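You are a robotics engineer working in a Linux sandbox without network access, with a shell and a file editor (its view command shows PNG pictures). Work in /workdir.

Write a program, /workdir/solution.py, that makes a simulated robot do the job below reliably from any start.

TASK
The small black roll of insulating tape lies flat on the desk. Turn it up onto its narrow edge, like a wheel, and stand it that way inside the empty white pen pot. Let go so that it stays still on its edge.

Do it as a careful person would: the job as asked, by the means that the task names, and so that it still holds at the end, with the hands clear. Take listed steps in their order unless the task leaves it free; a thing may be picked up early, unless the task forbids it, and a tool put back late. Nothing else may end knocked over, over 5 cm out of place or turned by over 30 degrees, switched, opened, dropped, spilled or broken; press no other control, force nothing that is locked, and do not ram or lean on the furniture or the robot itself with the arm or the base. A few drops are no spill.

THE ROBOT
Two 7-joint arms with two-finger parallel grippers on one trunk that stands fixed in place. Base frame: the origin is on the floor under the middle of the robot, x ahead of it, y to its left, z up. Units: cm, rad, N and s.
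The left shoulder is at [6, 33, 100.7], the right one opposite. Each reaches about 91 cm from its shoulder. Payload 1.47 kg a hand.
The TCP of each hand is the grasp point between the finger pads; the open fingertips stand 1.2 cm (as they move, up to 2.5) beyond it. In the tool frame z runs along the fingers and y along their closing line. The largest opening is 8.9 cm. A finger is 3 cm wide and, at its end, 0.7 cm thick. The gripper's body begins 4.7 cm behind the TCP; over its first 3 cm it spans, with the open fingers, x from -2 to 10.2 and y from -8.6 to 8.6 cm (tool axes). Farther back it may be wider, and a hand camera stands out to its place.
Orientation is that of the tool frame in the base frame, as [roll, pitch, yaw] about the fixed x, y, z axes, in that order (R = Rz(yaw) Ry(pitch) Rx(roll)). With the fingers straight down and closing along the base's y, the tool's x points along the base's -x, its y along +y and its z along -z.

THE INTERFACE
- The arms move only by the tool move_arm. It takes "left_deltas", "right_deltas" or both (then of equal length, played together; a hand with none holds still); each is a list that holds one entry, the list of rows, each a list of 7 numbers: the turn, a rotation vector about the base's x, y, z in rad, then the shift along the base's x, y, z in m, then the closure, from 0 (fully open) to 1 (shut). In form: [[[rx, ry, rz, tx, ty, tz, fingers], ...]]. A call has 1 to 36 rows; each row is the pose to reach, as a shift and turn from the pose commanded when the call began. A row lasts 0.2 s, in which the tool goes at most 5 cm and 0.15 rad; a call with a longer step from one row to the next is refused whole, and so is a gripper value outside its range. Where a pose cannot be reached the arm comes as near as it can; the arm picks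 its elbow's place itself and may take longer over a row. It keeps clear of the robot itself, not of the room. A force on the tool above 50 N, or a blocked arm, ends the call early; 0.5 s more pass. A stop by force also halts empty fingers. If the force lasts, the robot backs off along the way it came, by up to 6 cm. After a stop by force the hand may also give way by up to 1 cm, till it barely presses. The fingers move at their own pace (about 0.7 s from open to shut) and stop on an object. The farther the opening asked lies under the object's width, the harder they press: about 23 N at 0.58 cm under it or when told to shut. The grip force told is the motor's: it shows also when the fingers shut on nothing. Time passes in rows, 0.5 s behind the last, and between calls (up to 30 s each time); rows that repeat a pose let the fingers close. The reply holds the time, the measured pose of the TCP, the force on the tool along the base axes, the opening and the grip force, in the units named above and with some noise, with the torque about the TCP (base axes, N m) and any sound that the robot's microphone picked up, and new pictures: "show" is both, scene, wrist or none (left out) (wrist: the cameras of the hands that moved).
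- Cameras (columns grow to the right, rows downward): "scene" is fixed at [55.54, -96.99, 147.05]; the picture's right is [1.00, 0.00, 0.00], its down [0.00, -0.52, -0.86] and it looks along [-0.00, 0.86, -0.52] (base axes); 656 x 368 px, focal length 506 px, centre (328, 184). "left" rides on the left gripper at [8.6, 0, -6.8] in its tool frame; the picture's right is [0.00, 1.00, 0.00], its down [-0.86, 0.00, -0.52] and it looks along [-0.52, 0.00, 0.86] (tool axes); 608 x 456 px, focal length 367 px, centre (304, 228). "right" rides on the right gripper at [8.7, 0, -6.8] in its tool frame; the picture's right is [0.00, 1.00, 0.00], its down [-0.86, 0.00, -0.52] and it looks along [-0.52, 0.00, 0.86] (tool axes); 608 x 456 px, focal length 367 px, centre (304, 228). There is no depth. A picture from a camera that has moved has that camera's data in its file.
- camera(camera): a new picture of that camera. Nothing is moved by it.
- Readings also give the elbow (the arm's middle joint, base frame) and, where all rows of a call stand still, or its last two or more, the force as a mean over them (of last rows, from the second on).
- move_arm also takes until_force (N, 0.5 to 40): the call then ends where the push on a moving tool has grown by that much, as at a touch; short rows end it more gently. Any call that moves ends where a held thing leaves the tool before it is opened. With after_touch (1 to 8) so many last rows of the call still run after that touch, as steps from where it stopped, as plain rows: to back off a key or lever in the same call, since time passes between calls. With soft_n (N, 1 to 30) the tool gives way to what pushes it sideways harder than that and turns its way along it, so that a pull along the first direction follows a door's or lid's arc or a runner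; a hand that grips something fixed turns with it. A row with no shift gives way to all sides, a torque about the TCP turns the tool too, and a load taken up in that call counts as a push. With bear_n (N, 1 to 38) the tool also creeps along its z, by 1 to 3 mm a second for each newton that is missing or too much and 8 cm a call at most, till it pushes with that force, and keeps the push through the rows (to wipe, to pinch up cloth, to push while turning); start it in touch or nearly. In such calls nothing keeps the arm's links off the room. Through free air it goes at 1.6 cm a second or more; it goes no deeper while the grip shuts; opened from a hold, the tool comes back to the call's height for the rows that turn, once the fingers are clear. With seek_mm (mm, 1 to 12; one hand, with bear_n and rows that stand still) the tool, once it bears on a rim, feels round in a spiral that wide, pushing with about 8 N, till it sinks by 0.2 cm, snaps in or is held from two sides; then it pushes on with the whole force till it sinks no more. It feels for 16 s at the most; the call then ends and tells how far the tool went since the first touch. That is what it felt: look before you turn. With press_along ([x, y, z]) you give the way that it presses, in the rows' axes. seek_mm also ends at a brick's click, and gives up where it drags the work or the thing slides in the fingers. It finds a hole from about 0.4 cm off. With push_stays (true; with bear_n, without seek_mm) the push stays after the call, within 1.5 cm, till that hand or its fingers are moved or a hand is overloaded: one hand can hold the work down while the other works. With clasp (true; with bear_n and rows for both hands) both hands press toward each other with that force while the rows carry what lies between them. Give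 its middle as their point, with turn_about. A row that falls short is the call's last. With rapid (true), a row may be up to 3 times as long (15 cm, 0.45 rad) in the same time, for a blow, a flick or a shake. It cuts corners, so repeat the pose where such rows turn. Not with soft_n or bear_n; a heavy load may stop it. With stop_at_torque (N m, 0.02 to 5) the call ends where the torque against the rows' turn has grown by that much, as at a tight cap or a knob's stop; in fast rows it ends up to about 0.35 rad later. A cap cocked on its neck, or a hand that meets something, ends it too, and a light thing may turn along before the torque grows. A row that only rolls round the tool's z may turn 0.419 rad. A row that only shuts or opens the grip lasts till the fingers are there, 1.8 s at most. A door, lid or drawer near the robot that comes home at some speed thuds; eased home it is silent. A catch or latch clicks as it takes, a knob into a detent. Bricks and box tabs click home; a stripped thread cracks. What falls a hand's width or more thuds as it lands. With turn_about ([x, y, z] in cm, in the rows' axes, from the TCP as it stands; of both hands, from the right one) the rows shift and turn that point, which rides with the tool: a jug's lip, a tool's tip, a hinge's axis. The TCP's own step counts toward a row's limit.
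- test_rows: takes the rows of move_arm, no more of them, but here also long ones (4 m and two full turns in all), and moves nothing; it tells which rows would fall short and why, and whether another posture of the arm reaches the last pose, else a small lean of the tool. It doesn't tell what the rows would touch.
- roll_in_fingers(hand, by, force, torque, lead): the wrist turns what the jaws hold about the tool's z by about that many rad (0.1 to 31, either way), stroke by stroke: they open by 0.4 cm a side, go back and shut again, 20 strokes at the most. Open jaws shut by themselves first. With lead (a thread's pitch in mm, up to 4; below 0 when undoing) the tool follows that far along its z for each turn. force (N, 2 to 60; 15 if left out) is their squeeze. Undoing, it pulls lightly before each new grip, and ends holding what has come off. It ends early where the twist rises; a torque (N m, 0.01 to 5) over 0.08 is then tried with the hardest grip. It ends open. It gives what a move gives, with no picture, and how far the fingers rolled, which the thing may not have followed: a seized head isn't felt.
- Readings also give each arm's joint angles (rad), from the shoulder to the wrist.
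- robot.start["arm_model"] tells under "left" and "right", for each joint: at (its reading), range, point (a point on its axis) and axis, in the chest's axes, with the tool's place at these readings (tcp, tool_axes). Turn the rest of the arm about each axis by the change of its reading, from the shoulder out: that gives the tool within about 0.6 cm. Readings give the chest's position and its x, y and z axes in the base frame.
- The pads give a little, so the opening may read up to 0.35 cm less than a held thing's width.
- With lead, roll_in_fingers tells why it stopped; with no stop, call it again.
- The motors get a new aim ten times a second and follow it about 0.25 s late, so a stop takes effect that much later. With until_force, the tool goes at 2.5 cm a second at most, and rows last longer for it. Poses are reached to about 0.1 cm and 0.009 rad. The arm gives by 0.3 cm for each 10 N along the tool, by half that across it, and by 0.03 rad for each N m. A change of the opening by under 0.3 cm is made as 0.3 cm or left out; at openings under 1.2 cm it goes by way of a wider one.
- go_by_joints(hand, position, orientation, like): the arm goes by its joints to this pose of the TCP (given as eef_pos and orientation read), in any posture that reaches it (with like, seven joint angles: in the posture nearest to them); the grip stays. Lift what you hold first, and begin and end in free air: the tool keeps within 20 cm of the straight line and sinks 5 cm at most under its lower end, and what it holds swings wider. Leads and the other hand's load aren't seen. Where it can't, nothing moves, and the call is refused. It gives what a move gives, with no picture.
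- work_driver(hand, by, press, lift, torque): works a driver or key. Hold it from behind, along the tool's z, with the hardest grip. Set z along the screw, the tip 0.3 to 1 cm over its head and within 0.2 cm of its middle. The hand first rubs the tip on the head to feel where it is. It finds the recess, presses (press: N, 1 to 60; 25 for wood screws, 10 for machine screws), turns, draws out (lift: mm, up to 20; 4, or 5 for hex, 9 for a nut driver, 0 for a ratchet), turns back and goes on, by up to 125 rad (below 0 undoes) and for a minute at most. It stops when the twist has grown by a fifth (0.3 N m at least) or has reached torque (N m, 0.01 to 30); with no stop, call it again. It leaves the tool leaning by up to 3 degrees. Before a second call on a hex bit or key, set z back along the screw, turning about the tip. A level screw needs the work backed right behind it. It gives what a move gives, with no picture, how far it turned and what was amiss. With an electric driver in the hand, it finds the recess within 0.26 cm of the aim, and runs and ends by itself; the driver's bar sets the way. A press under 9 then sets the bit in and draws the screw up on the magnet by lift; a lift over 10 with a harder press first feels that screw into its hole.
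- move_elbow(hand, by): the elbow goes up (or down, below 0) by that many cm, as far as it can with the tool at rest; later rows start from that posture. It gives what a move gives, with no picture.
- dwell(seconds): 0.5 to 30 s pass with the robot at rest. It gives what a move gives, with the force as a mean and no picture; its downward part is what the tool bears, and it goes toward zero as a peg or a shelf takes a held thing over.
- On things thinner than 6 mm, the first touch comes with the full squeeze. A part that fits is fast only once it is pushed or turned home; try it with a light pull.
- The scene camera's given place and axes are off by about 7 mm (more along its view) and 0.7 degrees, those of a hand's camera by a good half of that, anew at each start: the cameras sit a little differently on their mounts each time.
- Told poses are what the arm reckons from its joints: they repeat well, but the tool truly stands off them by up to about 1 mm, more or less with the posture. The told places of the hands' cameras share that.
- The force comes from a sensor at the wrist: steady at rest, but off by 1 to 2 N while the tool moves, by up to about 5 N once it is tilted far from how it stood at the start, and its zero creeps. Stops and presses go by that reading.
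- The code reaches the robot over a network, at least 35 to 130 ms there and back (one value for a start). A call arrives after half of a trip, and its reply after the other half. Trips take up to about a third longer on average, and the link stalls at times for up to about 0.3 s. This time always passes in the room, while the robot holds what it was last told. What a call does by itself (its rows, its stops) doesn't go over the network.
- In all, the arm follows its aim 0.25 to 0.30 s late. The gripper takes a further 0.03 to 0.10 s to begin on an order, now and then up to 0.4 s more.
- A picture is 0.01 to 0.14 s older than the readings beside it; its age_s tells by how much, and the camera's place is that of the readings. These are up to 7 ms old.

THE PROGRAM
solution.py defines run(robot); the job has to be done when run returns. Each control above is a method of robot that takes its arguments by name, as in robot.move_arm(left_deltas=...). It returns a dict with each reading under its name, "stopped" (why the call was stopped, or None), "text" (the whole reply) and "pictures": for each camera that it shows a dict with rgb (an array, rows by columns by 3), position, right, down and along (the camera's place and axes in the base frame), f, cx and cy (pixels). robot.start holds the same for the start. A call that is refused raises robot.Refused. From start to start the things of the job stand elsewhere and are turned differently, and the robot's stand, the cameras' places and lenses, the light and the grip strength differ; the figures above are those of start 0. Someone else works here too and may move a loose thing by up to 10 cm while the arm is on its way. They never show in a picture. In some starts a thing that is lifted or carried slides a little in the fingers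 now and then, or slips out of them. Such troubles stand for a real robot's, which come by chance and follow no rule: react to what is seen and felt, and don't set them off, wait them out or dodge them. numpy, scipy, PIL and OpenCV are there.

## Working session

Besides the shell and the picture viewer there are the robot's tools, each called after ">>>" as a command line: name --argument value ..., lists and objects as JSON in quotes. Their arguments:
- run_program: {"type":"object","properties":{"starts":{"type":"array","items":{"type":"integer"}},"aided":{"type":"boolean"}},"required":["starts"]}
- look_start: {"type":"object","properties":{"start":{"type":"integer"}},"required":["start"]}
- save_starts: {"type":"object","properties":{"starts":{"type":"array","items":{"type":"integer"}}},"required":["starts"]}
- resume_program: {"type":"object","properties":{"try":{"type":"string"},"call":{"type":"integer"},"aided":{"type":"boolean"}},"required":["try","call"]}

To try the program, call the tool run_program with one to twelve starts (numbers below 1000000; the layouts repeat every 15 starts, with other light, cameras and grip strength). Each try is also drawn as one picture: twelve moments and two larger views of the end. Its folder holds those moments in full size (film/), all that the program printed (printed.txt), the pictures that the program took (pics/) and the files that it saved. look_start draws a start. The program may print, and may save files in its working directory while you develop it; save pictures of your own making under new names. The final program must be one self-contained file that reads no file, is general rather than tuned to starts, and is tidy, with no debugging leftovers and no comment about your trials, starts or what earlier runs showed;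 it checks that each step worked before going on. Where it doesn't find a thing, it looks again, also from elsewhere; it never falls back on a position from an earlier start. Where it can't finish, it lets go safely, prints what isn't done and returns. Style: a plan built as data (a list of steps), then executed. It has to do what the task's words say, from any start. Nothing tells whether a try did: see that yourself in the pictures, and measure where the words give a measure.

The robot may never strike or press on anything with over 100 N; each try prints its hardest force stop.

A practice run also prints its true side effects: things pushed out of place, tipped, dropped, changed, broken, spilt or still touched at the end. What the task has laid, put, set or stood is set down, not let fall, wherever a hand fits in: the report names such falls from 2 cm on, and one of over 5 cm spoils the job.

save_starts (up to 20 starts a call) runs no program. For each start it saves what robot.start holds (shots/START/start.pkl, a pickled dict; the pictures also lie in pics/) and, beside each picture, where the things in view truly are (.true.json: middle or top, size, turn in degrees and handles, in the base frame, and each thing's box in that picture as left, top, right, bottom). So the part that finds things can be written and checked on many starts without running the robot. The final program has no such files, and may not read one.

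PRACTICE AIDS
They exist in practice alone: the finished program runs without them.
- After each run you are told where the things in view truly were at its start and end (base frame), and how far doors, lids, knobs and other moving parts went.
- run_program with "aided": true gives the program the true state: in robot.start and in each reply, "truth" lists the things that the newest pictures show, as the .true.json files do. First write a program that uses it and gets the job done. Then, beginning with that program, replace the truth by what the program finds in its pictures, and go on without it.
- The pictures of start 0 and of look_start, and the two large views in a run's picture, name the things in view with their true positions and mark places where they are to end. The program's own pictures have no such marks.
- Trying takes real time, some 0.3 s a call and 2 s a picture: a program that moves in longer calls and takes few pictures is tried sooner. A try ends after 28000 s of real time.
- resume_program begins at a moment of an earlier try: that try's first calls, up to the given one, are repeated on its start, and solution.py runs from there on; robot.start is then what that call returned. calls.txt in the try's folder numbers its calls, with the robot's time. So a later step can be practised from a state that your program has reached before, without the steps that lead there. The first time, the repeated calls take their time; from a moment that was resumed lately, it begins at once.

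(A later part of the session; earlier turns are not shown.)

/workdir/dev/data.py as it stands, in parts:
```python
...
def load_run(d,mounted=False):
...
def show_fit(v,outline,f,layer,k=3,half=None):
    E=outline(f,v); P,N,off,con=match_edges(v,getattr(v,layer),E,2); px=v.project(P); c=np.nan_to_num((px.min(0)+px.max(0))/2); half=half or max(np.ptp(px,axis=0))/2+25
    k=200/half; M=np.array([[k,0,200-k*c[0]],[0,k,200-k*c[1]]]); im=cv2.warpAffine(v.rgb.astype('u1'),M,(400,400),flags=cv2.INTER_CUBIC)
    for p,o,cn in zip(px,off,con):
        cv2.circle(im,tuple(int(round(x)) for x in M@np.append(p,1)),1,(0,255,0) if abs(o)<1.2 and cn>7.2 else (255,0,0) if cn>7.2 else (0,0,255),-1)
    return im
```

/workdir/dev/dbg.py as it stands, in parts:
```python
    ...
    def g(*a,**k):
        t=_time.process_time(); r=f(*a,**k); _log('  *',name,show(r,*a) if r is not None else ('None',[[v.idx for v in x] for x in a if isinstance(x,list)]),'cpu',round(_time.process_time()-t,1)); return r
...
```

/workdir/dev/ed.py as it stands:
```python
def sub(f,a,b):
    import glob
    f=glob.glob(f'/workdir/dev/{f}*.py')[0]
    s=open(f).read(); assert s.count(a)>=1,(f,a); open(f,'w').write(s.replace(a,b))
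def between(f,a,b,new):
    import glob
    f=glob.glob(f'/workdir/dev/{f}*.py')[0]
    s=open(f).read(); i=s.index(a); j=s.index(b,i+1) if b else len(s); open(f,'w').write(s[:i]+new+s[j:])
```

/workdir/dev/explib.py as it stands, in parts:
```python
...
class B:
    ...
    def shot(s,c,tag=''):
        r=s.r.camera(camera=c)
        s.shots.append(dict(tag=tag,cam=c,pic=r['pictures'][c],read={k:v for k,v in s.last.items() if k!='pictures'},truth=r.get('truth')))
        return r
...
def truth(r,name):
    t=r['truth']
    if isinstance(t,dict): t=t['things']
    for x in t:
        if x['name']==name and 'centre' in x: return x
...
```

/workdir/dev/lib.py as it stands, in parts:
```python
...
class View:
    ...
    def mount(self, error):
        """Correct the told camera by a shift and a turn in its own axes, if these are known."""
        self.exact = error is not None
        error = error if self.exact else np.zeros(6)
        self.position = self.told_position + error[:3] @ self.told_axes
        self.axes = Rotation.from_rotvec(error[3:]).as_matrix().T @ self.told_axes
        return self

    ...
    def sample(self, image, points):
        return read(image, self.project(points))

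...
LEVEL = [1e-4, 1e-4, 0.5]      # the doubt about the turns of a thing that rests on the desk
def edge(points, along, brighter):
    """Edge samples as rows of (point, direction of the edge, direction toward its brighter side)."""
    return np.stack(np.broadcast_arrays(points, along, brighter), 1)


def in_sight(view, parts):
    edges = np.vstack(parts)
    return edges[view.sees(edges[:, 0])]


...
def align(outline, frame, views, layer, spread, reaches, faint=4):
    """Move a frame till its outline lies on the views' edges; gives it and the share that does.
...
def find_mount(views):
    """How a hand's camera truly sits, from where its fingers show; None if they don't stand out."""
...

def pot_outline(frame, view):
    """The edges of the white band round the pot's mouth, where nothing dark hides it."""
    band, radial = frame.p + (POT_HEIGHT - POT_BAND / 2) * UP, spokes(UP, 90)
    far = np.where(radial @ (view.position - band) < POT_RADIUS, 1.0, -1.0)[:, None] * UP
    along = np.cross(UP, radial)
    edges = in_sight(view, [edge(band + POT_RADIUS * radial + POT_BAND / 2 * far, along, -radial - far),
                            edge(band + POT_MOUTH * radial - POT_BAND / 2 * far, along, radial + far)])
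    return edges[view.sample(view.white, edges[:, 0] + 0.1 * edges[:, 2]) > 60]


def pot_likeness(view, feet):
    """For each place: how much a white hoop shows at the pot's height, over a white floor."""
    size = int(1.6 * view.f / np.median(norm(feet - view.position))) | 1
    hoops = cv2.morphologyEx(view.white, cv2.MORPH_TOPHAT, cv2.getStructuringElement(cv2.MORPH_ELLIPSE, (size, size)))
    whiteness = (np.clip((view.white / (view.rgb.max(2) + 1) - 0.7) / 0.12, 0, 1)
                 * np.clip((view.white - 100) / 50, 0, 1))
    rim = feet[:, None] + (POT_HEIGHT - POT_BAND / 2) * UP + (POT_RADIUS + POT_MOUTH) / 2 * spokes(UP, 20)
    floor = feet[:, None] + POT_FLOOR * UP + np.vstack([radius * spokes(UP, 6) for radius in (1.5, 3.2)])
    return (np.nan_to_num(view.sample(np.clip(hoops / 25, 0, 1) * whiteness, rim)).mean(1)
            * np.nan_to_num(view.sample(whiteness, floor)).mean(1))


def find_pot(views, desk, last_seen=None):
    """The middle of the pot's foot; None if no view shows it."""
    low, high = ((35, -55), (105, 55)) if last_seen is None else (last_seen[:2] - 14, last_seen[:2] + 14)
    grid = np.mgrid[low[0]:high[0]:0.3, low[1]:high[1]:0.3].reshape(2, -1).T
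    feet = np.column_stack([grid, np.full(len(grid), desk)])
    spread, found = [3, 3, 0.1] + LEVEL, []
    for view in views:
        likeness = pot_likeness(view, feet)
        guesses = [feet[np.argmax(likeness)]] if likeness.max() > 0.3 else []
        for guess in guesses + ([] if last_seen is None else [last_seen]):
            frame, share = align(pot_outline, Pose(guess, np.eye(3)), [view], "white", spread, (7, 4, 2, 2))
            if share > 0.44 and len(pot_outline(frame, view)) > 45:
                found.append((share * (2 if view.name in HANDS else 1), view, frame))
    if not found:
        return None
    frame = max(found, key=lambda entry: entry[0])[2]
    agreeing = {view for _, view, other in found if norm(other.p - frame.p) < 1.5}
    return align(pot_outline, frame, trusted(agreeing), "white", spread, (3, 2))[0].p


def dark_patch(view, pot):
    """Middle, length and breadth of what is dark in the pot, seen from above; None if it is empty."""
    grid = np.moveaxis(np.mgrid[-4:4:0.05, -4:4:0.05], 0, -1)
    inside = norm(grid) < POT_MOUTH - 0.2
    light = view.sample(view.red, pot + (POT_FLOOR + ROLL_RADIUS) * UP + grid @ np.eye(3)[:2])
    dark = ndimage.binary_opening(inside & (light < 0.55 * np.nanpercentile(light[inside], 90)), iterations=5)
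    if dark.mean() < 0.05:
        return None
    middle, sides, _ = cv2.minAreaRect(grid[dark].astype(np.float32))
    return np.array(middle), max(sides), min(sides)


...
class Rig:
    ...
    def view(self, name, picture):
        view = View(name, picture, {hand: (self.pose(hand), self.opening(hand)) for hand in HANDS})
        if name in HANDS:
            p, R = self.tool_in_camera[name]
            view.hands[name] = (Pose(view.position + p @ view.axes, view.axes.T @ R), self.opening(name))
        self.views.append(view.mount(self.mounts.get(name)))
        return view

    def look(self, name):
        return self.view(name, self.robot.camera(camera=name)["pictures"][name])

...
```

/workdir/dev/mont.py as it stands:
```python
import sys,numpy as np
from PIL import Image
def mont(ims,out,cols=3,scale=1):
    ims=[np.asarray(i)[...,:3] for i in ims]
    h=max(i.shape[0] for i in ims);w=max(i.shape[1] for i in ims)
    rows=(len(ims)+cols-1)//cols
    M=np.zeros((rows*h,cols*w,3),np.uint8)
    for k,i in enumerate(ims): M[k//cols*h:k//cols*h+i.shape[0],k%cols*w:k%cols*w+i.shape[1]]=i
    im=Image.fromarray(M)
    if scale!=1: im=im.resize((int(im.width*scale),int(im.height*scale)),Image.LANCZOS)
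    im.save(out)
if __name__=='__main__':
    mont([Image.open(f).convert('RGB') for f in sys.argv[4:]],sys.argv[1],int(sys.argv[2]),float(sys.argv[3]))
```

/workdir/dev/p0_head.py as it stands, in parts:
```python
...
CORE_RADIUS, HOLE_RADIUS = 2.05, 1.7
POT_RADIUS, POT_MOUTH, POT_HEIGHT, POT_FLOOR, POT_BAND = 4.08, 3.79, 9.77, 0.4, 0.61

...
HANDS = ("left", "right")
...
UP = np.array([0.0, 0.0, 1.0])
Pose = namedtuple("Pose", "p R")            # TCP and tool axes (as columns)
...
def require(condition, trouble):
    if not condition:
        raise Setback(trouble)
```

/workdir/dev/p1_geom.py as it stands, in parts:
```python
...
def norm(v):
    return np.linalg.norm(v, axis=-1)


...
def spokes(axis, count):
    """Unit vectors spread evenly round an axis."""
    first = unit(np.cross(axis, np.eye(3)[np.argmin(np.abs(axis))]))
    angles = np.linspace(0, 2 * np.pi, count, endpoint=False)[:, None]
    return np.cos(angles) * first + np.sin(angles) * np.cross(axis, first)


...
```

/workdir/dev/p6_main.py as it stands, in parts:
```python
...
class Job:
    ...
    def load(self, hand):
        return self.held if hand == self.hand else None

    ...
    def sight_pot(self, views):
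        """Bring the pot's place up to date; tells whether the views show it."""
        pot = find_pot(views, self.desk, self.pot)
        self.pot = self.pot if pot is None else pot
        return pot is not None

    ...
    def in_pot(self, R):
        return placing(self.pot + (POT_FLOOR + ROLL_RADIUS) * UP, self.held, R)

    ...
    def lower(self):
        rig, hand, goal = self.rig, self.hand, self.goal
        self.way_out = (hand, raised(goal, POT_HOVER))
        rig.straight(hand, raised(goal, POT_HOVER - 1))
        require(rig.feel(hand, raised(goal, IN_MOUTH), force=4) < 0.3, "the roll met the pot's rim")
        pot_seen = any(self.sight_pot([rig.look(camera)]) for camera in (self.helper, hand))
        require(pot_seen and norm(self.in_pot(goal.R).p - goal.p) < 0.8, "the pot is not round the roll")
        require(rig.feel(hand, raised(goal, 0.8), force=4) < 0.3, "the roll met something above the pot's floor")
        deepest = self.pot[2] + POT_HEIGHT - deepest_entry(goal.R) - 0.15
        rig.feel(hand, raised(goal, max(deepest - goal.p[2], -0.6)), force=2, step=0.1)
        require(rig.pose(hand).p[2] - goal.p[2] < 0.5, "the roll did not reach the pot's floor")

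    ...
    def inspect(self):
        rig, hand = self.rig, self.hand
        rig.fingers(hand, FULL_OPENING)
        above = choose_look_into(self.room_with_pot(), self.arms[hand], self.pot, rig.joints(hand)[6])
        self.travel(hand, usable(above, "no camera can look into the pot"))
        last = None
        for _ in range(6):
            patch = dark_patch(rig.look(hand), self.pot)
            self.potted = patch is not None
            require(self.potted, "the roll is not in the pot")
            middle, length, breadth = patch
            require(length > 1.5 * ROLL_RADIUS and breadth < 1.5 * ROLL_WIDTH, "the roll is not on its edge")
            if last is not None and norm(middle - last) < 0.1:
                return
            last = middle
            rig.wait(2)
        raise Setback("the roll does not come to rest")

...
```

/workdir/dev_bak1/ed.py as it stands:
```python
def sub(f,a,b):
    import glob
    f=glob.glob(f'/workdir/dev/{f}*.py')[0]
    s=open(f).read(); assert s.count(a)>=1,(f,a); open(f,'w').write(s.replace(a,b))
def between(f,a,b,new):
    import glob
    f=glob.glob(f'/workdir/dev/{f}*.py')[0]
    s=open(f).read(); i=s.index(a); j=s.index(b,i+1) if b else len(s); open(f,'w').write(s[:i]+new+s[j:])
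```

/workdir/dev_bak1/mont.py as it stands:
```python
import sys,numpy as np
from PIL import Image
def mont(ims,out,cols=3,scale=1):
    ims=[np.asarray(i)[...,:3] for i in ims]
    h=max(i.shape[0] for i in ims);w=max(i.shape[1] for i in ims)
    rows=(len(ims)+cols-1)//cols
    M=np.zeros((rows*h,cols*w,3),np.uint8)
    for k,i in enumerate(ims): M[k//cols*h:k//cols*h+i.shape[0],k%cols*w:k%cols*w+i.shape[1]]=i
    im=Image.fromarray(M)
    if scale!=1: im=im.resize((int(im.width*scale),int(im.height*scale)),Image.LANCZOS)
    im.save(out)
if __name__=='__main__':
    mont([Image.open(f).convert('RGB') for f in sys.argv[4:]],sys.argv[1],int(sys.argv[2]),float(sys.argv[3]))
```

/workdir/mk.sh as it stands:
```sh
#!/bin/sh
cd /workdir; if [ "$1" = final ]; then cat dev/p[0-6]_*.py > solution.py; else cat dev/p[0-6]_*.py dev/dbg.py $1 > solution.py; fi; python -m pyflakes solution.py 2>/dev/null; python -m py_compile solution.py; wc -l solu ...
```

View /workdir/runs/013_start13/film.png

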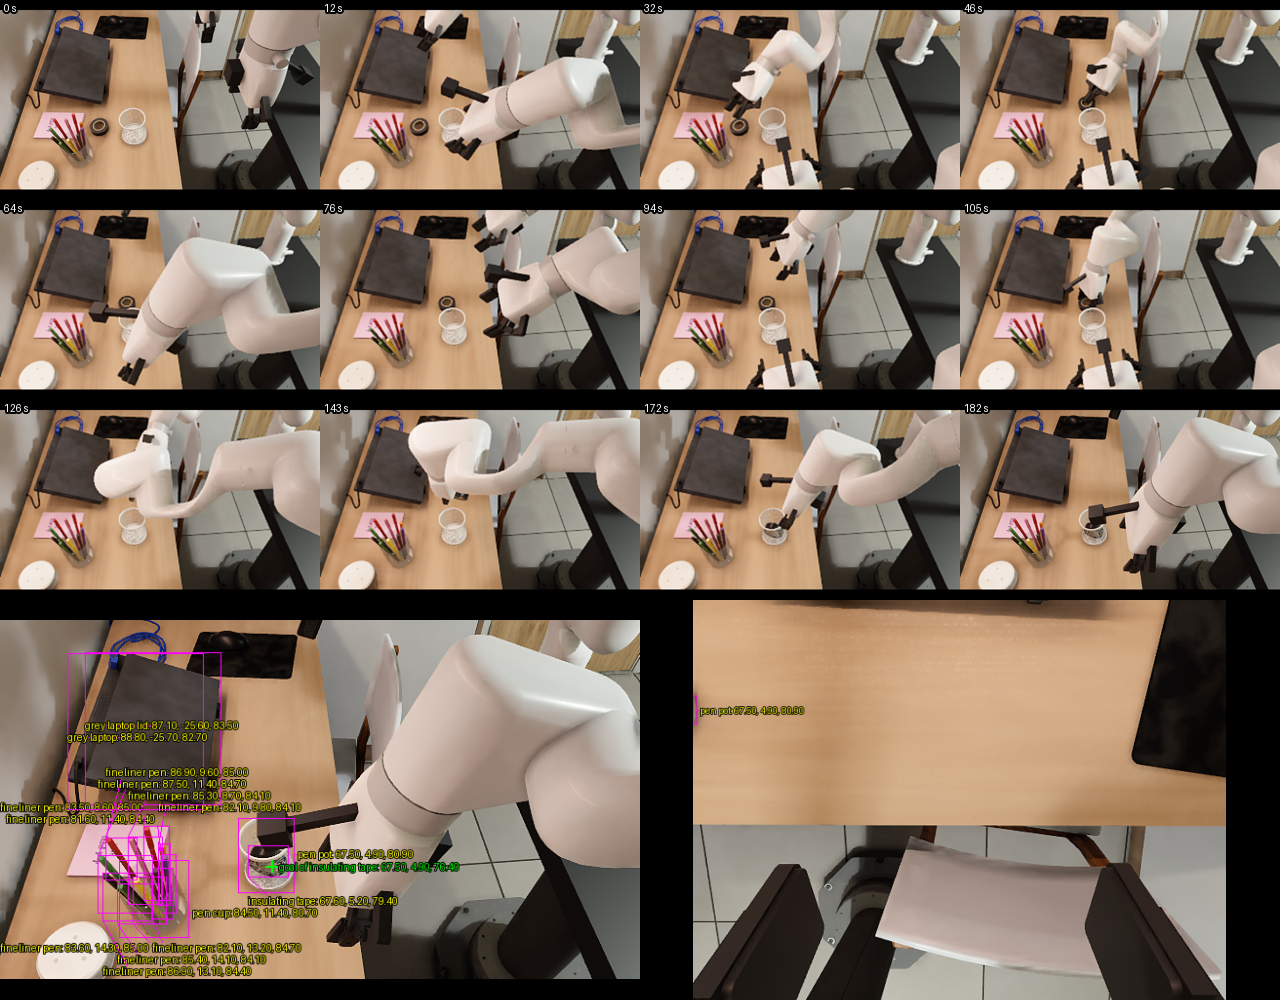

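```bash
cd /workdir && cut -c1-200 runs/013_start13/moves.txt | sed -n '/STEP bring the roll/,$p' | grep -v clear_hands; python - <<'E'
import pickle
S=pickle.load(open('runs/013_start13/shots.pkl','rb'))
for i,s in enumerate(S): print(i,s['tag'],[t['centre'] for t in s['truth'] or [] if t['name']=='pen pot' and 'centre' in t],end='; ')
E
echo; cut -c1-170 runs/013_start14/moves.txt | grep -B8 -A3 FAIL
```

```text
STEP bring the roll upright over the pot left
  * choose_entry 9.4 [67.43  5.29 83.73] head -20 lean 3 cpu 0.1
  * find_way spare 1.0 top 95.1 cpu 0.0
    carry l t 142.5 [66.05  0.8  94.82] err [-0.05  0.03 -0.05] 0.007 w 1.93 F [0.4, 0.1, 0.3] q [0.4, 0.8, -0.1, 1.0, 0.5, 1.4, -0.1] el 118 [65.2 -0.6 90.7] 66 
    carry l t 144.5 [67.44  5.25 95.23] err [ 0.01 -0.04  0.13] 0.004 w 1.93 F [-0.1, -0.2, -0.1] q [0.6, 0.7, -0.3, 1.1, 0.2, 1.3, -0.0] el 119 [67.4  5.4 90.7] 88 
  * find_pot [22, 23] [67.35  5.19 76.06] ERR [-0.25  0.39  0.06] cpu 0.1
  * find_held [22, 23] [-0.32 -0.08  4.34]->[-0.4   0.01  4.29] [ 0.  1. -0.]->[-0.  1. -0.] cpu 0.0
  * held ERR(tool) [ 0.03  0.1  -0.22] tilt 90.0 88
STEP lower the roll to the pot's floor left
    lower l t 146.2 [67.55  5.14 94.18] err [ 0.04 -0.   -0.05] 0.005 w 1.93 F [0.2, -0.5, 0.0] q [0.6, 0.8, -0.3, 1.1, 0.2, 1.3, -0.0] el 119 [67.4  5.3 89.7] 88 
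    lower l t 149.4 [67.48  5.11 89.56] err [-0.03 -0.03 -0.07] 0.004 w 1.93 F [-0.2, -0.1, -0.2] q [0.6, 0.8, -0.3, 1.2, 0.2, 1.2, -0.0] el 118 [67.4  5.2 85. ] 88 
  * find_pot [24] [67.27  5.52 75.95] ERR [-0.33  0.72 -0.05] cpu 0.0
    lower l t 152.7 [67.59  5.2  84.64] err [ 0.08  0.06 -0.02] 0.005 w 1.93 F [0.1, -0.3, 0.0] q [0.6, 0.8, -0.3, 1.2, 0.2, 1.1, -0.0] el 117 [67.5  5.3 80.1] 88 
    lower l t 155.7 [67.46  5.17 84.  ] err [-0.05  0.03  0.59] 0.007 w 1.93 F [0.3, -0.5, 0.6] q [0.6, 0.8, -0.3, 1.2, 0.2, 1.1, -0.0] el 117 [67.4  5.3 79.5] 89 ["stopped in row 12 (left hand): the 
STEP let go left
    let_go l t 157.2 [67.46  5.18 84.  ] err [0.   0.01 0.  ] 0.0 w 2.55 F [0.2, -0.3, 0.2] q [0.6, 0.8, -0.3, 1.2, 0.2, 1.1, -0.0] el 117 [67.6  5.2 79.4] 90 
    let_go l t 161.7 [67.5   5.17 86.54] err [ 0.04 -0.01  0.05] 0.0 w 2.55 F [0.0, -0.2, 0.0] q [0.6, 0.8, -0.3, 1.2, 0.2, 1.1, -0.0] el 118 [67.6  5.2 79.4] 90 
    let_go l t 164.7 [67.5   5.12 95.25] err [-0.01 -0.02  0.02] 0.006 w 2.55 F [0.2, -0.3, 0.4] q [0.6, 0.7, -0.3, 1.0, 0.2, 1.3, -0.0] el 119 [67.6  5.2 79.4] 90 
STEP see that the roll stands still on its edge left
    inspect l t 166.3 [67.5   5.14 95.2 ] err [ 0.    0.02 -0.05] 0.002 w 8.88 F [0.0, -0.3, 0.1] q [0.6, 0.7, -0.3, 1.0, 0.2, 1.3, -0.0] el 119 [67.6  5.2 79.4] 90 
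  * choose_look_into -1.1 [62.02  7.43 92.52] head -20 lean 21 cpu 0.0
  * find_way spare 5.8 top 95.2 cpu 0.0
    inspect l t 168.0 [64.96  6.17 93.99] err [-0.07 -0.   -0.  ] 0.004 w 8.88 F [0.2, -0.6, 0.1] q [0.7, 0.5, -0.3, 1.5, 0.2, 1.0, -0.0] el 124 [67.6  5.2 79.4] 90 
    inspect l t 169.6 [62.06  7.43 92.52] err [ 0.04 -0.   -0.  ] 0.006 w 8.88 F [0.2, -1.0, 0.0] q [0.8, 0.3, -0.3, 1.9, 0.1, 0.6, 0.0] el 127 [67.6  5.2 79.4] 90 
  * dark_patch 25 (array([ 0.22, -0.43]), 6.419705867767334, 2.153557062149048) cpu 0.0
  * dark_patch 26 (array([ 0.21, -0.43]), 6.437263011932373, 2.147705078125) cpu 0.0
STEP take the hands clear left
  * find_way spare 5.8 top 103.9 cpu 0.0
  * find_way spare 9.2 top 108.1 cpu 0.0
  * find_way spare 9.2 top 108.1 cpu 0.0
  * find_way spare 5.8 top 103.9 cpu 0.0
0 start [[67.6, 4.8, 80.9]]; 1 start [[67.6, 4.8, 80.9]]; 2 start [[67.6, 4.8, 80.9]]; 3 survey [[67.6, 4.8, 80.9]]; 4 survey [[67.6, 4.8, 80.9]]; 5 survey [[67.6, 4.8, 80.9]]; 6 survey [[67.6, 4.8, 80.9]]; 7 pull_free [[67.6, 4.8, 80.9]]; 8 pull_free [[67.6, 4.8, 80.9]]; 9 pull_free []; 10 pull_free []; 11 pull_free [[67.6, 4.8, 80.9]]; 12 pull_free [[67.6, 4.8, 80.9]]; 13 hover [[67.6, 4.8, 80.9]]; 14 hover [[67.6, 4.8, 80.9]]; 15 pick_up [[67.6, 4.8, 80.9]]; 16 offer [[67.6, 4.8, 80.9]]; 17 offer [[67.6, 4.8, 80.9]]; 18 hand_over [[67.6, 4.8, 80.9]]; 19 hand_over [[67.6, 4.8, 80.9]]; 20 hand_over [[67.6, 4.8, 80.9]]; 21 make_way [[67.6, 4.8, 80.9]]; 22 carry [[67.6, 4.8, 80.9]]; 23 carry [[67.6, 4.8, 80.9]]; 24 lower [[67.6, 4.8, 80.9]]; 25 inspect [[67.5, 4.9, 80.9]]; 26 inspect [[67.5, 4.9, 80.9]]; 
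  * find_mount [3, 5, 7] left [ 0.21 -0.17  0.2 ] [0.05 0.35 0.18] cpu 0.3
  * find_pot [7] [62.64  8.42 76.11] ERR [ 0.04 -0.08  0.11] cpu 0.0
  * find_mount [4, 6, 8] right [ 0.37 -0.09  0.13] [ 0.08 -0.1  -0.26] cpu 0.3
  * find_roll [8] [ 63.54 -17.92  76.87] [-0. -0.  1.] ERR [ 0.04 -0.02 -0.03] cpu 0.1
STEP pick the roll up right
    pick_up r t 33.4 [ 63.46 -18.2   81.08] err [ 0.    0.03 -0.02] 0.005 w 7.39 F [0.6, 1.6, 0.2] q [0.2, 0.5, -0.0, 1.9, 0.7, 0.7, -1.7] el 123 [ 68.1 -26.8  76.9] 0 
  * find_mount [4, 6, 8, 9] right [ 0.37 -0.09  0.13] [ 0.03 -0.13 -0.25] cpu 0.4
  * find_roll ('None', [[9]]) cpu 0.1
FAIL Setback('the roll is no longer under the hand')
    pick_up r t 38.4 [ 63.46 -18.2   85.62] err [0.   0.03 0.02] 0.003 w 7.39 F [0.6, 1.3, 0.1] q [0.2, 0.4, -0.0, 1.9, 0.6, 0.8, -1.6] el 125 [ 68.1 -26.8  76.9] 0 
STEP find the roll and the pot right
  * find_way spare 8.5 top 103.9 cpu 0.0
```

```bash
cd /workdir/dev && grep find_pot ../runs/013_start13/moves.txt; cat > t9.py <<'E'
from data import *
V=load_run('../runs/013_start13',True); ims=[]
for i in (21,22,23,24):
    v=V[i]; p=find_pot([v],75.92,np.array([67.6,4.8,76])); print(i,v.name,p)
    ims.append(show_fit(v,pot_outline,Pose(v.truth['pot'],np.eye(3)),'white'))
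    ims.append(show_fit(v,pot_outline,Pose(v.truth['pot'] if p is None else p,np.eye(3)),'white'))
mont(ims,'../v.png',4,1)
E
python t9.py
```

```text
  * find_pot [0, 1, 2] [69.97  4.86 75.55] ERR [ 2.37  0.06 -0.45] cpu 0.6
  * find_pot [3, 4, 5, 6] [67.57  4.93 76.23] ERR [-0.03  0.13  0.23] cpu 0.6
  * find_pot [7] [67.63  4.81 75.91] ERR [ 0.03  0.01 -0.09] cpu 0.0
  * find_pot [9, 10, 11, 12] [67.54  4.88 76.31] ERR [-0.06  0.08  0.31] cpu 0.8
  * find_pot [13] [67.65  4.82 75.91] ERR [ 0.05  0.02 -0.09] cpu 0.1
  * find_pot [17] [67.65  4.8  75.88] ERR [ 0.05  0.   -0.12] cpu 0.1
  * find_pot [21] [67.37  5.4  75.88] ERR [-0.23  0.6  -0.12] cpu 0.0
  * find_pot [22, 23] [67.35  5.19 76.06] ERR [-0.25  0.39  0.06] cpu 0.1
  * find_pot [24] [67.27  5.52 75.95] ERR [-0.33  0.72 -0.05] cpu 0.0
21 right [67.38  5.26 76.  ]
22 left [67.56  4.7  76.  ]
23 right [67.36  5.19 76.09]
24 right [67.32  5.36 76.05]
```

View /workdir/v.png

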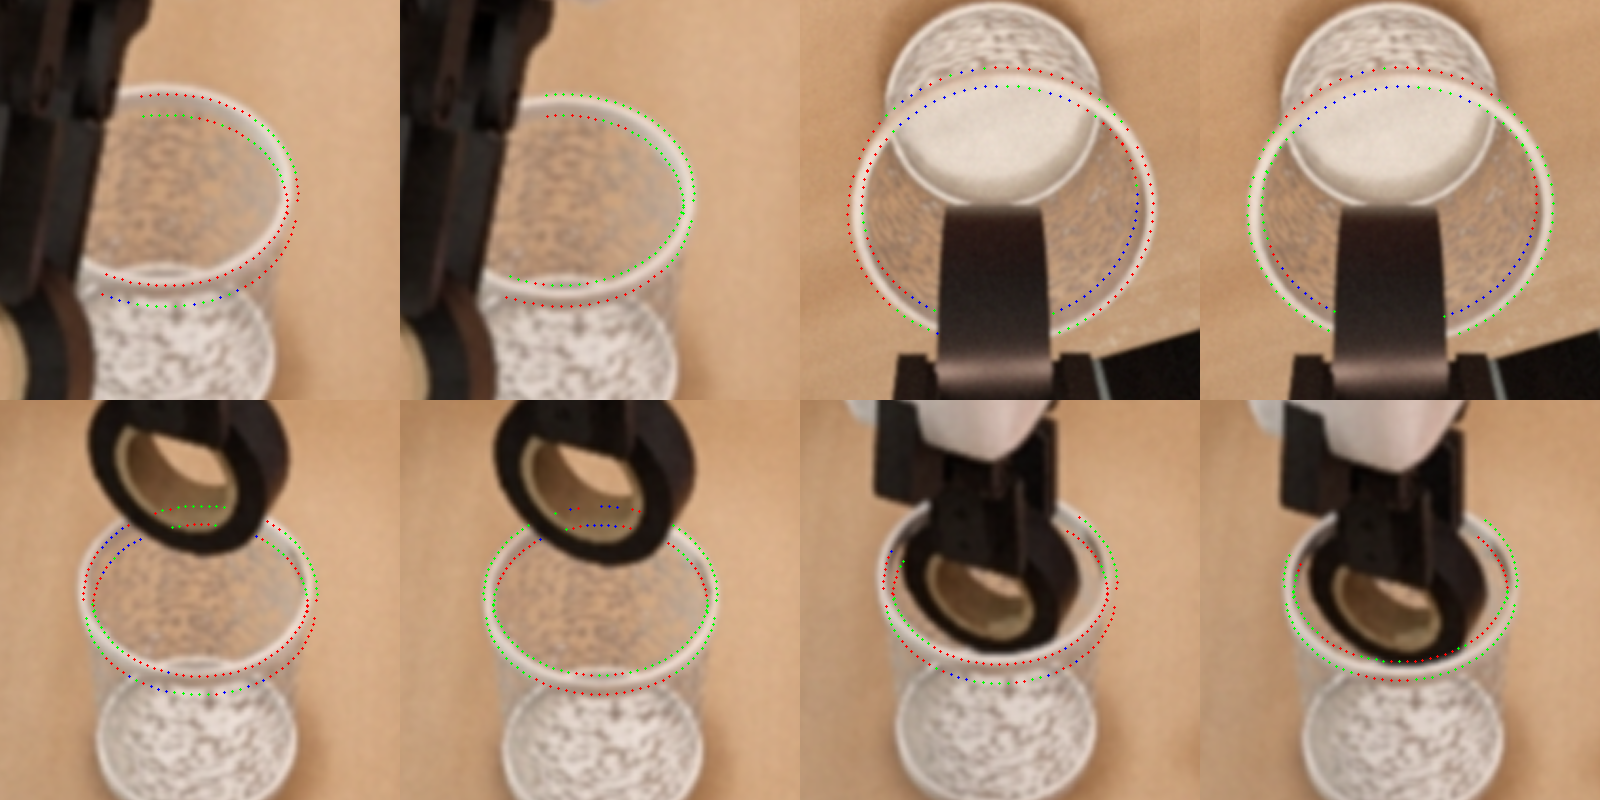

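```bash
cd /workdir/dev && grep find_mount ../runs/013_start13/moves.txt | grep right; cat > t9.py <<'E'
from data import *
V=load_run('../runs/013_start13',True); ims=[]
m=V[16].shot['mounts']; print(m)
for i in (10,12,14,15,21):
    v=V[i]; mm=find_mount([v]); print(i,v.name,v.hands['right'][1],mm if mm is None else (mm[:3],np.degrees(mm[3:])))
m=find_mount([V[i] for i in (8,10,12,14,15)])
for i in (21,23,24):
    v=V[i].mount(m); p=find_pot([v],75.92,np.array([67.6,4.8,76])); print(i,v.name,p, v.shot['pic'].get('age_s'), v.told_position, v.told_axes[2], v.shot['hands']['right'][0][0])
E
python t9.py; grep -A8 "STEP make way" ../runs/013_start13/moves.txt | cut -c1-200
```

```text
  * find_mount [4] right [0.31 0.23 0.9 ] [0.06 0.05 0.1 ] cpu 0.1
  * find_mount [4, 6] right [0.31 0.23 0.9 ] [0.08 0.03 0.1 ] cpu 0.2
  * find_mount [4, 6, 8] right [0.3  0.22 0.9 ] [0.01 0.09 0.09] cpu 0.3
  * find_mount [4, 6, 8, 10] right [0.3  0.22 0.89] [0.01 0.07 0.09] cpu 0.3
  * find_mount [4, 6, 8, 10, 12] right [0.3  0.23 0.89] [0.03 0.08 0.09] cpu 0.4
  * find_mount [6, 8, 10, 12, 14] right [0.29 0.22 0.89] [-0.04  0.11  0.08] cpu 0.4
  * find_mount [8, 10, 12, 14, 15] right [0.3  0.23 0.89] [0.01 0.05 0.1 ] cpu 0.5
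  * find_mount [10, 12, 14, 15, 21] right [0.32 0.23 0.9 ] [ 0.07 -0.01  0.11] cpu 0.5
{'left': array([-0.43, -0.93, -0.26,  0.  ,  0.  ,  0.  ]), 'right': array([ 0.32,  0.23,  0.9 ,  0.  , -0.  ,  0.  ])}
10 right 8.88 (array([0.3 , 0.22, 0.9 ]), array([ 0.02,  0.02, -0.02]))
12 right 8.88 (array([0.32, 0.23, 0.88]), array([0.06, 0.03, 0.13]))
14 right 7.35 (array([0.31, 0.24, 0.93]), array([0.08, 0.05, 0.08]))
15 right 7.35 (array([0.31, 0.24, 0.93]), array([0.09, 0.05, 0.09]))
21 right 8.88 None
21 right [67.41  5.18 76.01] 0.027 [ 69.9  -25.86 119.  ] [-0.03  0.45 -0.89] [ 69.96 -24.74 108.05]
23 right [67.38  5.23 76.  ] 0.044 [ 69.88 -25.88 119.02] [-0.03  0.45 -0.89] [ 69.94 -24.75 108.07]
24 right [67.32  5.42 75.96] 0.044 [ 69.88 -25.88 119.02] [-0.03  0.45 -0.89] [ 69.94 -24.75 108.07]
STEP make way and look at the pot left
  * choose_entry 9.4 [67.7   4.69 83.73] head -20 lean 3 cpu 0.1
  * choose_watch_post 10.3 [ 69.91 -24.82 108.02] head 94 lean 58 cpu 0.1
  * find_way spare 0.6 top 108.0 cpu 0.0
    make_way r t 137.8 [ 67.37 -20.2  101.4 ] err [-0.01 -0.03 -0.07] 0.003 w 8.88 F [-0.6, -0.2, 1.4] q [-0.4, 0.6, 0.4, 1.5, 1.0, 1.4, -2.1] el 122 [63.7 -6.7 91.5] 44 
    make_way r t 139.7 [ 69.9  -24.81 108.06] err [-0.01  0.01  0.04] 0.002 w 8.88 F [-0.1, -0.1, 1.4] q [-0.3, 0.8, 0.3, 0.9, 0.8, 1.7, -1.7] el 117 [63.7 -6.7 91.5] 44 
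  * find_mount [10, 12, 14, 15, 21] right [0.32 0.23 0.9 ] [ 0.07 -0.01  0.11] cpu 0.5
  * find_pot [21] [67.37  5.4  75.88] ERR [-0.23  0.6  -0.12] cpu 0.0
STEP bring the roll upright over the pot left
```

```bash
cd /workdir/dev && cat > t10.py <<'E'
from data import *
import sys
for d in sorted(sum([glob.glob(f'../runs/{int(r):03d}_*') for r in sys.argv[1:]],[])):
    V=load_run(d,True); out=[]
    for v in V:
        if v.tag in('carry','lower') and 'pot' in v.truth:
            T=v.truth['pot']; f,share=align(pot_outline,Pose(T+[.3,.3,-.05],np.eye(3)),[v],'white',[3,3,.1]+LEVEL,(7,4,2,2))
            out.append(f"{v.tag[0]}{v.idx} d{norm(v.position-T-10*UP):.0f} sh{share:.2f} n{len(pot_outline(f,v))} {(f.p-T)}")
    print(d[8:],' | '.join(out))
E
python t10.py 8 9 10 13
```

```text
008_start0 c24 d18 sh0.62 n141 [-0.01 -0.04  0.07] | c25 d30 sh0.61 n161 [-0.06 -0.01 -0.05] | l26 d30 sh0.60 n62 [ 0.32  0.5  -0.04] | c28 d18 sh0.62 n140 [ 0.01 -0.05  0.02] | c29 d30 sh0.69 n162 [-0.04 -0.03 -0.05] | l30 d30 sh0.71 n70 [-0.04 -0.06 -0.05] | c32 d18 sh0.36 n148 [ 0.4  -0.05 -0.17] | c33 d30 sh0.60 n164 [-0.04 -0.04 -0.06] | l34 d30 sh0.72 n78 [-0.05 -0.08 -0.03]
008_start2 c16 d18 sh0.29 n151 [ 0.37  0.03 -0.01] | c17 d38 sh0.52 n150 [-0.1   0.34 -0.05] | l18 d38 sh0.73 n88 [-0.01 -0.1  -0.  ] | c22 d18 sh0.26 n151 [0.38 0.06 0.02] | c23 d31 sh0.52 n150 [-0.03  0.19 -0.08] | l24 d31 sh0.71 n79 [-0.   -0.02 -0.01] | c26 d18 sh0.25 n152 [ 0.35  0.03 -0.01] | c27 d39 sh0.68 n154 [-0.   -0.02 -0.04] | l28 d39 sh0.75 n64 [ 0.01 -0.01 -0.03]
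008_start3 c16 d46 sh0.61 n164 [-0.16 -0.15  0.02] | c17 d18 sh0.50 n166 [0.08 0.03 0.01] | l18 d46 sh0.79 n99 [-0.14 -0.13 -0.  ] | c20 d30 sh0.69 n162 [-0.08 -0.01  0.06] | c21 d19 sh0.49 n171 [ 0.05  0.02 -0.  ] | l22 d30 sh0.76 n93 [-0.07 -0.    0.05] | c24 d30 sh0.67 n162 [-0.08 -0.    0.06] | c25 d19 sh0.58 n172 [ 0.01  0.01 -0.01] | l26 d30 sh0.79 n91 [-0.07 -0.    0.05]
009_start4 c16 d19 sh0.63 n150 [ 0.05  0.05 -0.06] | c17 d51 sh0.74 n165 [-0.07  0.2  -0.  ] | l18 d51 sh0.85 n93 [-0.06  0.17 -0.03]
009_start5 c14 d19 sh0.25 n154 [ 0.33  0.17 -0.04] | c15 d37 sh0.63 n160 [-0.04  0.03  0.01] | l16 d37 sh0.84 n45 [-0.07  0.14 -0.05]
009_start7 c16 d33 sh0.76 n156 [0.08 0.02 0.09] | c17 d16 sh0.22 n152 [ 0.4  -0.01 -0.09] | l18 d33 sh0.56 n39 [-0.02  0.13 -0.05] | l19 d10 sh0.64 n89 [-0.04 -0.08 -0.07] | c21 d33 sh0.75 n156 [0.06 0.07 0.08] | c22 d16 sh0.23 n152 [ 0.51  0.   -0.15] | l23 d33 sh0.48 n45 [ 0.07  0.19 -0.05] | l24 d10 sh0.64 n90 [-0.05 -0.05 -0.08]
009_start8 c18 d17 sh0.63 n153 [-0.04  0.08 -0.1 ] | c19 d47 sh0.75 n160 [-0.06  0.22  0.  ] | c20 d17 sh0.59 n167 [-0.01  0.07 -0.11] | c21 d47 sh0.69 n162 [-0.05  0.19  0.01] | l22 d47 sh0.67 n64 [-0.11  0.12 -0.05]
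010_start1 c27 d18 sh0.23 n151 [ 0.39  0.07 -0.06] | c28 d48 sh0.67 n161 [-0.21  0.2   0.  ] | l29 d48 sh0.67 n132 [-0.09  0.6  -0.04]
010_start10 c14 d16 sh0.71 n153 [-0.03  0.06 -0.05] | c15 d40 sh0.78 n157 [-0.11  0.26  0.03] | l16 d40 sh0.77 n133 [-0.13  0.3   0.02]
010_start11 c16 d18 sh0.27 n154 [ 0.31  0.18 -0.06] | c17 d50 sh0.78 n146 [-0.1   0.41  0.  ] | c18 d18 sh0.25 n153 [ 0.35  0.08 -0.03] | c19 d50 sh0.77 n163 [-0.11  0.43 -0.02] | l20 d50 sh0.75 n141 [-0.15  0.54 -0.  ]
010_start13 
010_start6 c14 d20 sh0.49 n88 [ 0.1  -0.01 -0.  ] | c15 d42 sh0.67 n161 [-0.04  0.08 -0.  ] | l16 d42 sh0.72 n137 [-0.04  0.12  0.01]
010_start9 c14 d20 sh0.64 n80 [-0.04 -0.12 -0.03] | c15 d38 sh0.66 n145 [-0.12 -0.01  0.01] | l16 d38 sh0.61 n103 [-0.08  0.48 -0.04]
013_start12 c16 d18 sh0.53 n147 [-0.    0.08 -0.05] | c17 d38 sh0.60 n165 [-0.02  0.14  0.03] | l18 d38 sh0.57 n111 [-0.06  0.56 -0.04]
013_start13 c22 d19 sh0.57 n155 [-0.04 -0.1  -0.01] | c23 d44 sh0.63 n160 [-0.26  0.52 -0.01] | l24 d44 sh0.68 n117 [-0.32  0.71 -0.03]
013_start14 c23 d18 sh0.60 n160 [ 0.15 -0.08 -0.07] | c24 d44 sh0.78 n157 [0.08 0.06 0.02] | l25 d44 sh0.78 n144 [0.09 0.05 0.04]
013_start3 c16 d38 sh0.68 n164 [-0.1  -0.08  0.02] | c17 d18 sh0.64 n171 [ 0.04  0.03 -0.02] | l18 d38 sh0.71 n128 [-0.09 -0.06  0.04]
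```

```bash
cd /workdir/dev && cat > t11.py <<'E'
from data import *
import sys,collections
def mk(kind,fr=POT_RADIUS):
    def o(frame,view):
        radial=spokes(UP,90); along=np.cross(UP,radial); top=frame.p+POT_HEIGHT*UP
        near=radial@(view.position-top)>POT_RADIUS
        parts=[edge(top+POT_RADIUS*radial,along,-radial-UP)[~near],edge(top+POT_MOUTH*radial,along,radial-UP)[near]]
        if kind: parts.append(edge(frame.p+fr*radial,along,UP-radial)[near])
        e=in_sight(view,parts)
        return e[view.sample(view.white,e[:,0]+0.1*e[:,2])>60]
    return o
O={'old':pot_outline,'top':mk(0),'foot':mk(1),'foot4':mk(1,4.0)}
R=collections.defaultdict(list); g=np.random.default_rng(0)
for d in sorted(sum([glob.glob(f'../runs/{int(r):03d}_*') for r in sys.argv[1:]],[])):
    for v in load_run(d,True):
        if v.name in HANDS and v.exact and 'pot' in v.truth:
            T=v.truth['pot']
            if len(pot_outline(Pose(T,np.eye(3)),v))<60: continue
            cls=(v.tag if v.tag in('carry','lower','inspect') else 'other')+('N' if norm(v.position-T-10*UP)<23 else 'F')
            for rep in range(2):
              off=np.append(g.normal(0,.25,2),-.05); bad=np.append(spokes(UP,99)[g.integers(99),:2]*g.uniform(2.5,10),0)
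              for k,o in O.items():
                f,share=align(o,Pose(T+off,np.eye(3)),[v],'white',[3,3,.1]+LEVEL,(7,4,2,2))
                f2,s2=align(o,Pose(T+bad,np.eye(3)),[v],'white',[3,3,.1]+LEVEL,(7,4,2,2))
                R[cls,k].append([norm((f.p-T)[:2]),share,s2*(norm(f2.p-T)>1)*(len(o(f2,v))>30),len(o(f,v))])
for k in sorted(R):
    a=np.array(R[k]); print(k,len(a),'err',np.percentile(a[:,0],[50,90,100]),'share',np.percentile(a[:,1],[0,10,50]),'false',np.percentile(a[:,2],[90,100]),'n',np.percentile(a[:,3],[0,50]))
E
python t11.py 8 9 10 13
```

```text
('carryF', 'foot') 50 err [0.18 0.46 0.54] share [0.68 0.74 0.85] false [0.32 0.48] n [111. 121.]
('carryF', 'foot4') 50 err [0.13 0.44 0.52] share [0.72 0.73 0.84] false [0.32 0.53] n [111. 122.]
('carryF', 'old') 50 err [0.12 0.42 0.58] share [0.52 0.6  0.68] false [0.27 0.43] n [145. 161.]
('carryF', 'top') 50 err [0.12 0.41 0.43] share [0.8  0.81 0.88] false [0.28 0.67] n [72. 81.]
('carryN', 'foot') 50 err [0.11 0.19 0.5 ] share [0.16 0.54 0.75] false [0.18 0.34] n [ 60. 107.]
('carryN', 'foot4') 50 err [0.09 0.36 0.5 ] share [0.21 0.3  0.75] false [0.18 0.34] n [ 60.  107.5]
('carryN', 'old') 50 err [0.1  0.46 0.79] share [0.19 0.3  0.58] false [0.17 0.27] n [ 80. 154.]
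('carryN', 'top') 50 err [0.1  0.44 0.88] share [0.14 0.29 0.68] false [0.2  0.34] n [40. 77.]
('inspectN', 'foot') 52 err [0.1  0.14 0.99] share [0.08 1.   1.  ] false [0.16 0.21] n [76. 90.]
('inspectN', 'foot4') 52 err [0.1  0.14 0.99] share [0.08 1.   1.  ] false [0.15 0.18] n [76. 90.]
('inspectN', 'old') 52 err [0.09 0.12 1.15] share [0.15 0.84 0.93] false [0.1  0.16] n [180. 180.]
('inspectN', 'top') 52 err [0.1  0.14 0.99] share [0.08 1.   1.  ] false [0.11 0.16] n [76. 90.]
('lowerF', 'foot') 40 err [0.24 0.53 0.95] share [0.53 0.68 0.82] false [0.27 0.35] n [67. 88.]
('lowerF', 'foot4') 40 err [0.18 0.49 0.79] share [0.54 0.67 0.84] false [0.26 0.35] n [69.  88.5]
('lowerF', 'old') 40 err [0.12 0.58 0.78] share [0.54 0.67 0.72] false [0.28 0.42] n [64. 96.]
('lowerF', 'top') 40 err [0.14 0.47 0.73] share [0.37 0.88 0.95] false [0.23 0.4 ] n [29.  47.5]
('lowerN', 'foot') 4 err [0.14 0.16 0.16] share [0.9 0.9 0.9] false [0.21 0.27] n [69. 69.]
('lowerN', 'foot4') 4 err [0.11 0.13 0.13] share [0.58 0.66 0.83] false [0.25 0.32] n [69. 69.]
('lowerN', 'old') 4 err [0.09 0.26 0.33] share [0.33 0.39 0.6 ] false [0.19 0.23] n [88. 90.]
('lowerN', 'top') 4 err [0.13 0.14 0.15] share [0.82 0.82 0.82] false [0.14 0.21] n [36. 39.]
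('otherF', 'foot') 432 err [0.12 0.35 0.59] share [0.21 0.71 0.87] false [0.24 0.43] n [ 54. 128.]
('otherF', 'foot4') 432 err [0.1  0.29 0.55] share [0.21 0.75 0.87] false [0.25 0.55] n [ 55. 128.]
('otherF', 'old') 432 err [0.11 0.29 0.56] share [0.27 0.66 0.79] false [0.23 0.44] n [ 72. 180.]
('otherF', 'top') 432 err [0.11 0.3  0.47] share [0.3  0.77 0.92] false [0.25 0.51] n [35. 90.]
('otherN', 'foot') 24 err [0.13 0.61 0.92] share [0.09 0.23 0.73] false [0.22 0.44] n [30.  71.5]
('otherN', 'foot4') 24 err [0.12 0.66 0.91] share [0.11 0.25 0.84] false [0.15 0.39] n [30. 72.]
('otherN', 'old') 24 err [0.15 0.63 0.88] share [0.19 0.24 0.64] false [0.14 0.26] n [62.  78.5]
('otherN', 'top') 24 err [0.11 0.57 0.9 ] share [0.08 0.31 0.92] false [0.15 0.29] n [30. 37.]
```

```bash
cd /workdir/dev && sed -i "s/(7,4,2,2)/(*np.geomspace(max(7,.8*v.f\/norm(v.position-T-10*UP)),2,4),2)/g; s/^O=.*/O={'old':pot_outline,'foot':mk(1,4.04)}/" t11.py && python t11.py 8 9 10 13
```

```text
('carryF', 'foot') 50 err [0.15 0.45 0.51] share [0.71 0.73 0.85] false [0.34 0.48] n [111. 122.]
('carryF', 'old') 50 err [0.12 0.42 0.59] share [0.53 0.6  0.68] false [0.3  0.43] n [145. 161.]
('carryN', 'foot') 50 err [0.1  0.15 0.88] share [0.21 0.67 0.76] false [0.2  0.34] n [ 60. 108.]
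('carryN', 'old') 50 err [0.08 0.13 0.88] share [0.2  0.47 0.59] false [0.19 0.27] n [ 80. 154.]
('inspectN', 'foot') 52 err [0.1  0.12 0.15] share [0.99 1.   1.  ] false [0.15 0.19] n [90. 90.]
('inspectN', 'old') 52 err [0.09 0.12 0.15] share [0.84 0.86 0.93] false [0.13 0.18] n [180. 180.]
('lowerF', 'foot') 40 err [0.18 0.5  0.89] share [0.56 0.66 0.86] false [0.27 0.37] n [67.  88.5]
('lowerF', 'old') 40 err [0.12 0.59 0.79] share [0.54 0.66 0.72] false [0.26 0.41] n [64. 96.]
('lowerN', 'foot') 4 err [0.12 0.14 0.14] share [0.86 0.86 0.88] false [0.32 0.42] n [69.  70.5]
('lowerN', 'old') 4 err [0.08 0.09 0.09] share [0.64 0.65 0.66] false [0.26 0.31] n [89.  89.5]
('otherF', 'foot') 432 err [0.11 0.32 0.53] share [0.29 0.73 0.87] false [0.25 0.45] n [ 54. 128.]
('otherF', 'old') 432 err [0.11 0.29 0.57] share [0.36 0.67 0.8 ] false [0.24 0.44] n [ 72. 180.]
('otherN', 'foot') 24 err [0.09 0.17 0.24] share [0.65 0.65 0.85] false [0.24 0.34] n [30. 72.]
('otherN', 'old') 24 err [0.13 0.47 0.87] share [0.26 0.39 0.64] false [0.15 0.22] n [62.  79.5]
```

```bash
cd /workdir/dev && python - <<'E'
from ed import *
between('p2','def pot_outline','def pot_likeness','''def pot_outline(frame, view):
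    """The edges of the pot's white rim and foot, where nothing dark hides them."""
    top, radial = frame.p + POT_HEIGHT * UP, spokes(UP, 90)
    along, near = np.cross(UP, radial), radial @ (view.position - top) > POT_RADIUS
    edges = in_sight(view, [edge(top + POT_RADIUS * radial, along, -radial - UP)[~near],
                            edge(top + POT_MOUTH * radial, along, radial - UP)[near],
                            edge(frame.p + POT_FOOT * radial, along, UP - radial)[near]])
    return edges[view.sample(view.white, edges[:, 0] + 0.1 * edges[:, 2]) > 60]


''')
sub('p0','''POT_RADIUS, POT_MOUTH, POT_HEIGHT, POT_FLOOR, POT_BAND = 4.08, 3.79, 9.77, 0.4, 0.61''','''POT_RADIUS, POT_MOUTH, POT_FOOT = 4.08, 3.79, 4.04      # radii
POT_HEIGHT, POT_FLOOR, POT_BAND = 9.77, 0.4, 0.61       # heights; the band runs round the mouth''')
between('p2','    spread, found = [3, 3, 0.1] + LEVEL, []','def dark_patch','''    places, weights = [], []
    for view in views:
        likeness = pot_likeness(view, feet)
        guesses = [feet[np.argmax(likeness)]] if likeness.max() > 0.3 else []
        for guess in guesses + ([] if last_seen is None else [last_seen]):
            distance = norm(guess + POT_HEIGHT * UP - view.position)
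            reaches = [*np.geomspace(max(7, 0.8 * view.f / distance), 2, 4), 2]
            frame, share = align(pot_outline, Pose(guess, np.eye(3)), [view], "white", [3, 3, 0.1] + LEVEL, reaches)
            if share > 0.55 and len(pot_outline(frame, view)) > 40:
                places.append(frame.p)
                weights.append((share - 0.5) / distance ** 3 * (1 if view.exact else 0.1))
    if not places:
        return None
    agreeing = norm(np.array(places) - places[np.argmax(weights)]) < 1.5
    return np.average(places, 0, weights * agreeing)


''')
sub('p6','''for camera in (self.helper, hand))
        require(pot_seen and norm(self.in_pot(goal.R).p - goal.p) < 0.8,''','''for camera in (hand, self.helper))
        require(pot_seen and norm(self.in_pot(goal.R).p - goal.p) < 1.2,''')
sub('p6','''            patch = dark_patch(rig.look(hand), self.pot)
''','''            view = rig.look(hand)
            require(self.sight_pot([view]), "the pot is not under the camera")
            patch = dark_patch(view, self.pot)
''')
sub('p2','return np.array(middle), max(sides)','return pot[:2] + middle, max(sides)')
E
cat > t12.py <<'E'
from data import *
import sys,collections
R=collections.defaultdict(list)
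for d in sorted(sum([glob.glob(f'../runs/{int(r):03d}_*') for r in sys.argv[1:]],[])):
    for v in load_run(d,True):
        T=v.truth.get('pot',T if v.idx else None)
        if T is None or len(pot_outline(Pose(T,np.eye(3)),v))<0: continue
        glob_=v.tag in('start','survey') 
        p=find_pot([v],75.95,None if glob_ else T+[.2,.2,0])
        cls=(v.tag if v.tag in('carry','lower','inspect','start','survey') else 'other')+('S' if v.name=='scene' else 'N' if norm(v.position-T-10*UP)<23 else 'F')
        e=np.nan if p is None else norm((p-T)[:2]); R[cls].append(e)
        if e>(1 if v.exact else 4) or (p is None and cls in('carryN','inspectN')): print(d,v.idx,cls,e)
for k in sorted(R):
    a=np.array(R[k]); print(k,len(a),'miss',np.isnan(a).sum(),'err',np.nanpercentile(a,[50,90,100]))
E
python t12.py 8 9 10 13 2>&1 | grep -v Warn
```

```text
carryF 25 miss 0 err [0.13 0.37 0.47]
carryN 25 miss 0 err [0.1  0.15 0.17]
inspectN 26 miss 0 err [0.1  0.12 0.15]
lowerF 23 miss 0 err [0.17 0.4  0.87]
lowerN 2 miss 0 err [0.12 0.14 0.14]
otherF 166 miss 65 err [0.13 0.23 0.5 ]
otherN 70 miss 49 err [0.15 0.26 0.29]
otherS 5 miss 1 err [0.93 1.22 1.32]
startF 34 miss 15 err [0.14 0.38 0.41]
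startS 17 miss 0 err [0.89 1.53 3.32]
surveyF 188 miss 84 err [0.1  0.35 0.39]
```

```bash
cd /workdir && ./mk.sh
```

```text
1448 solution.py
```

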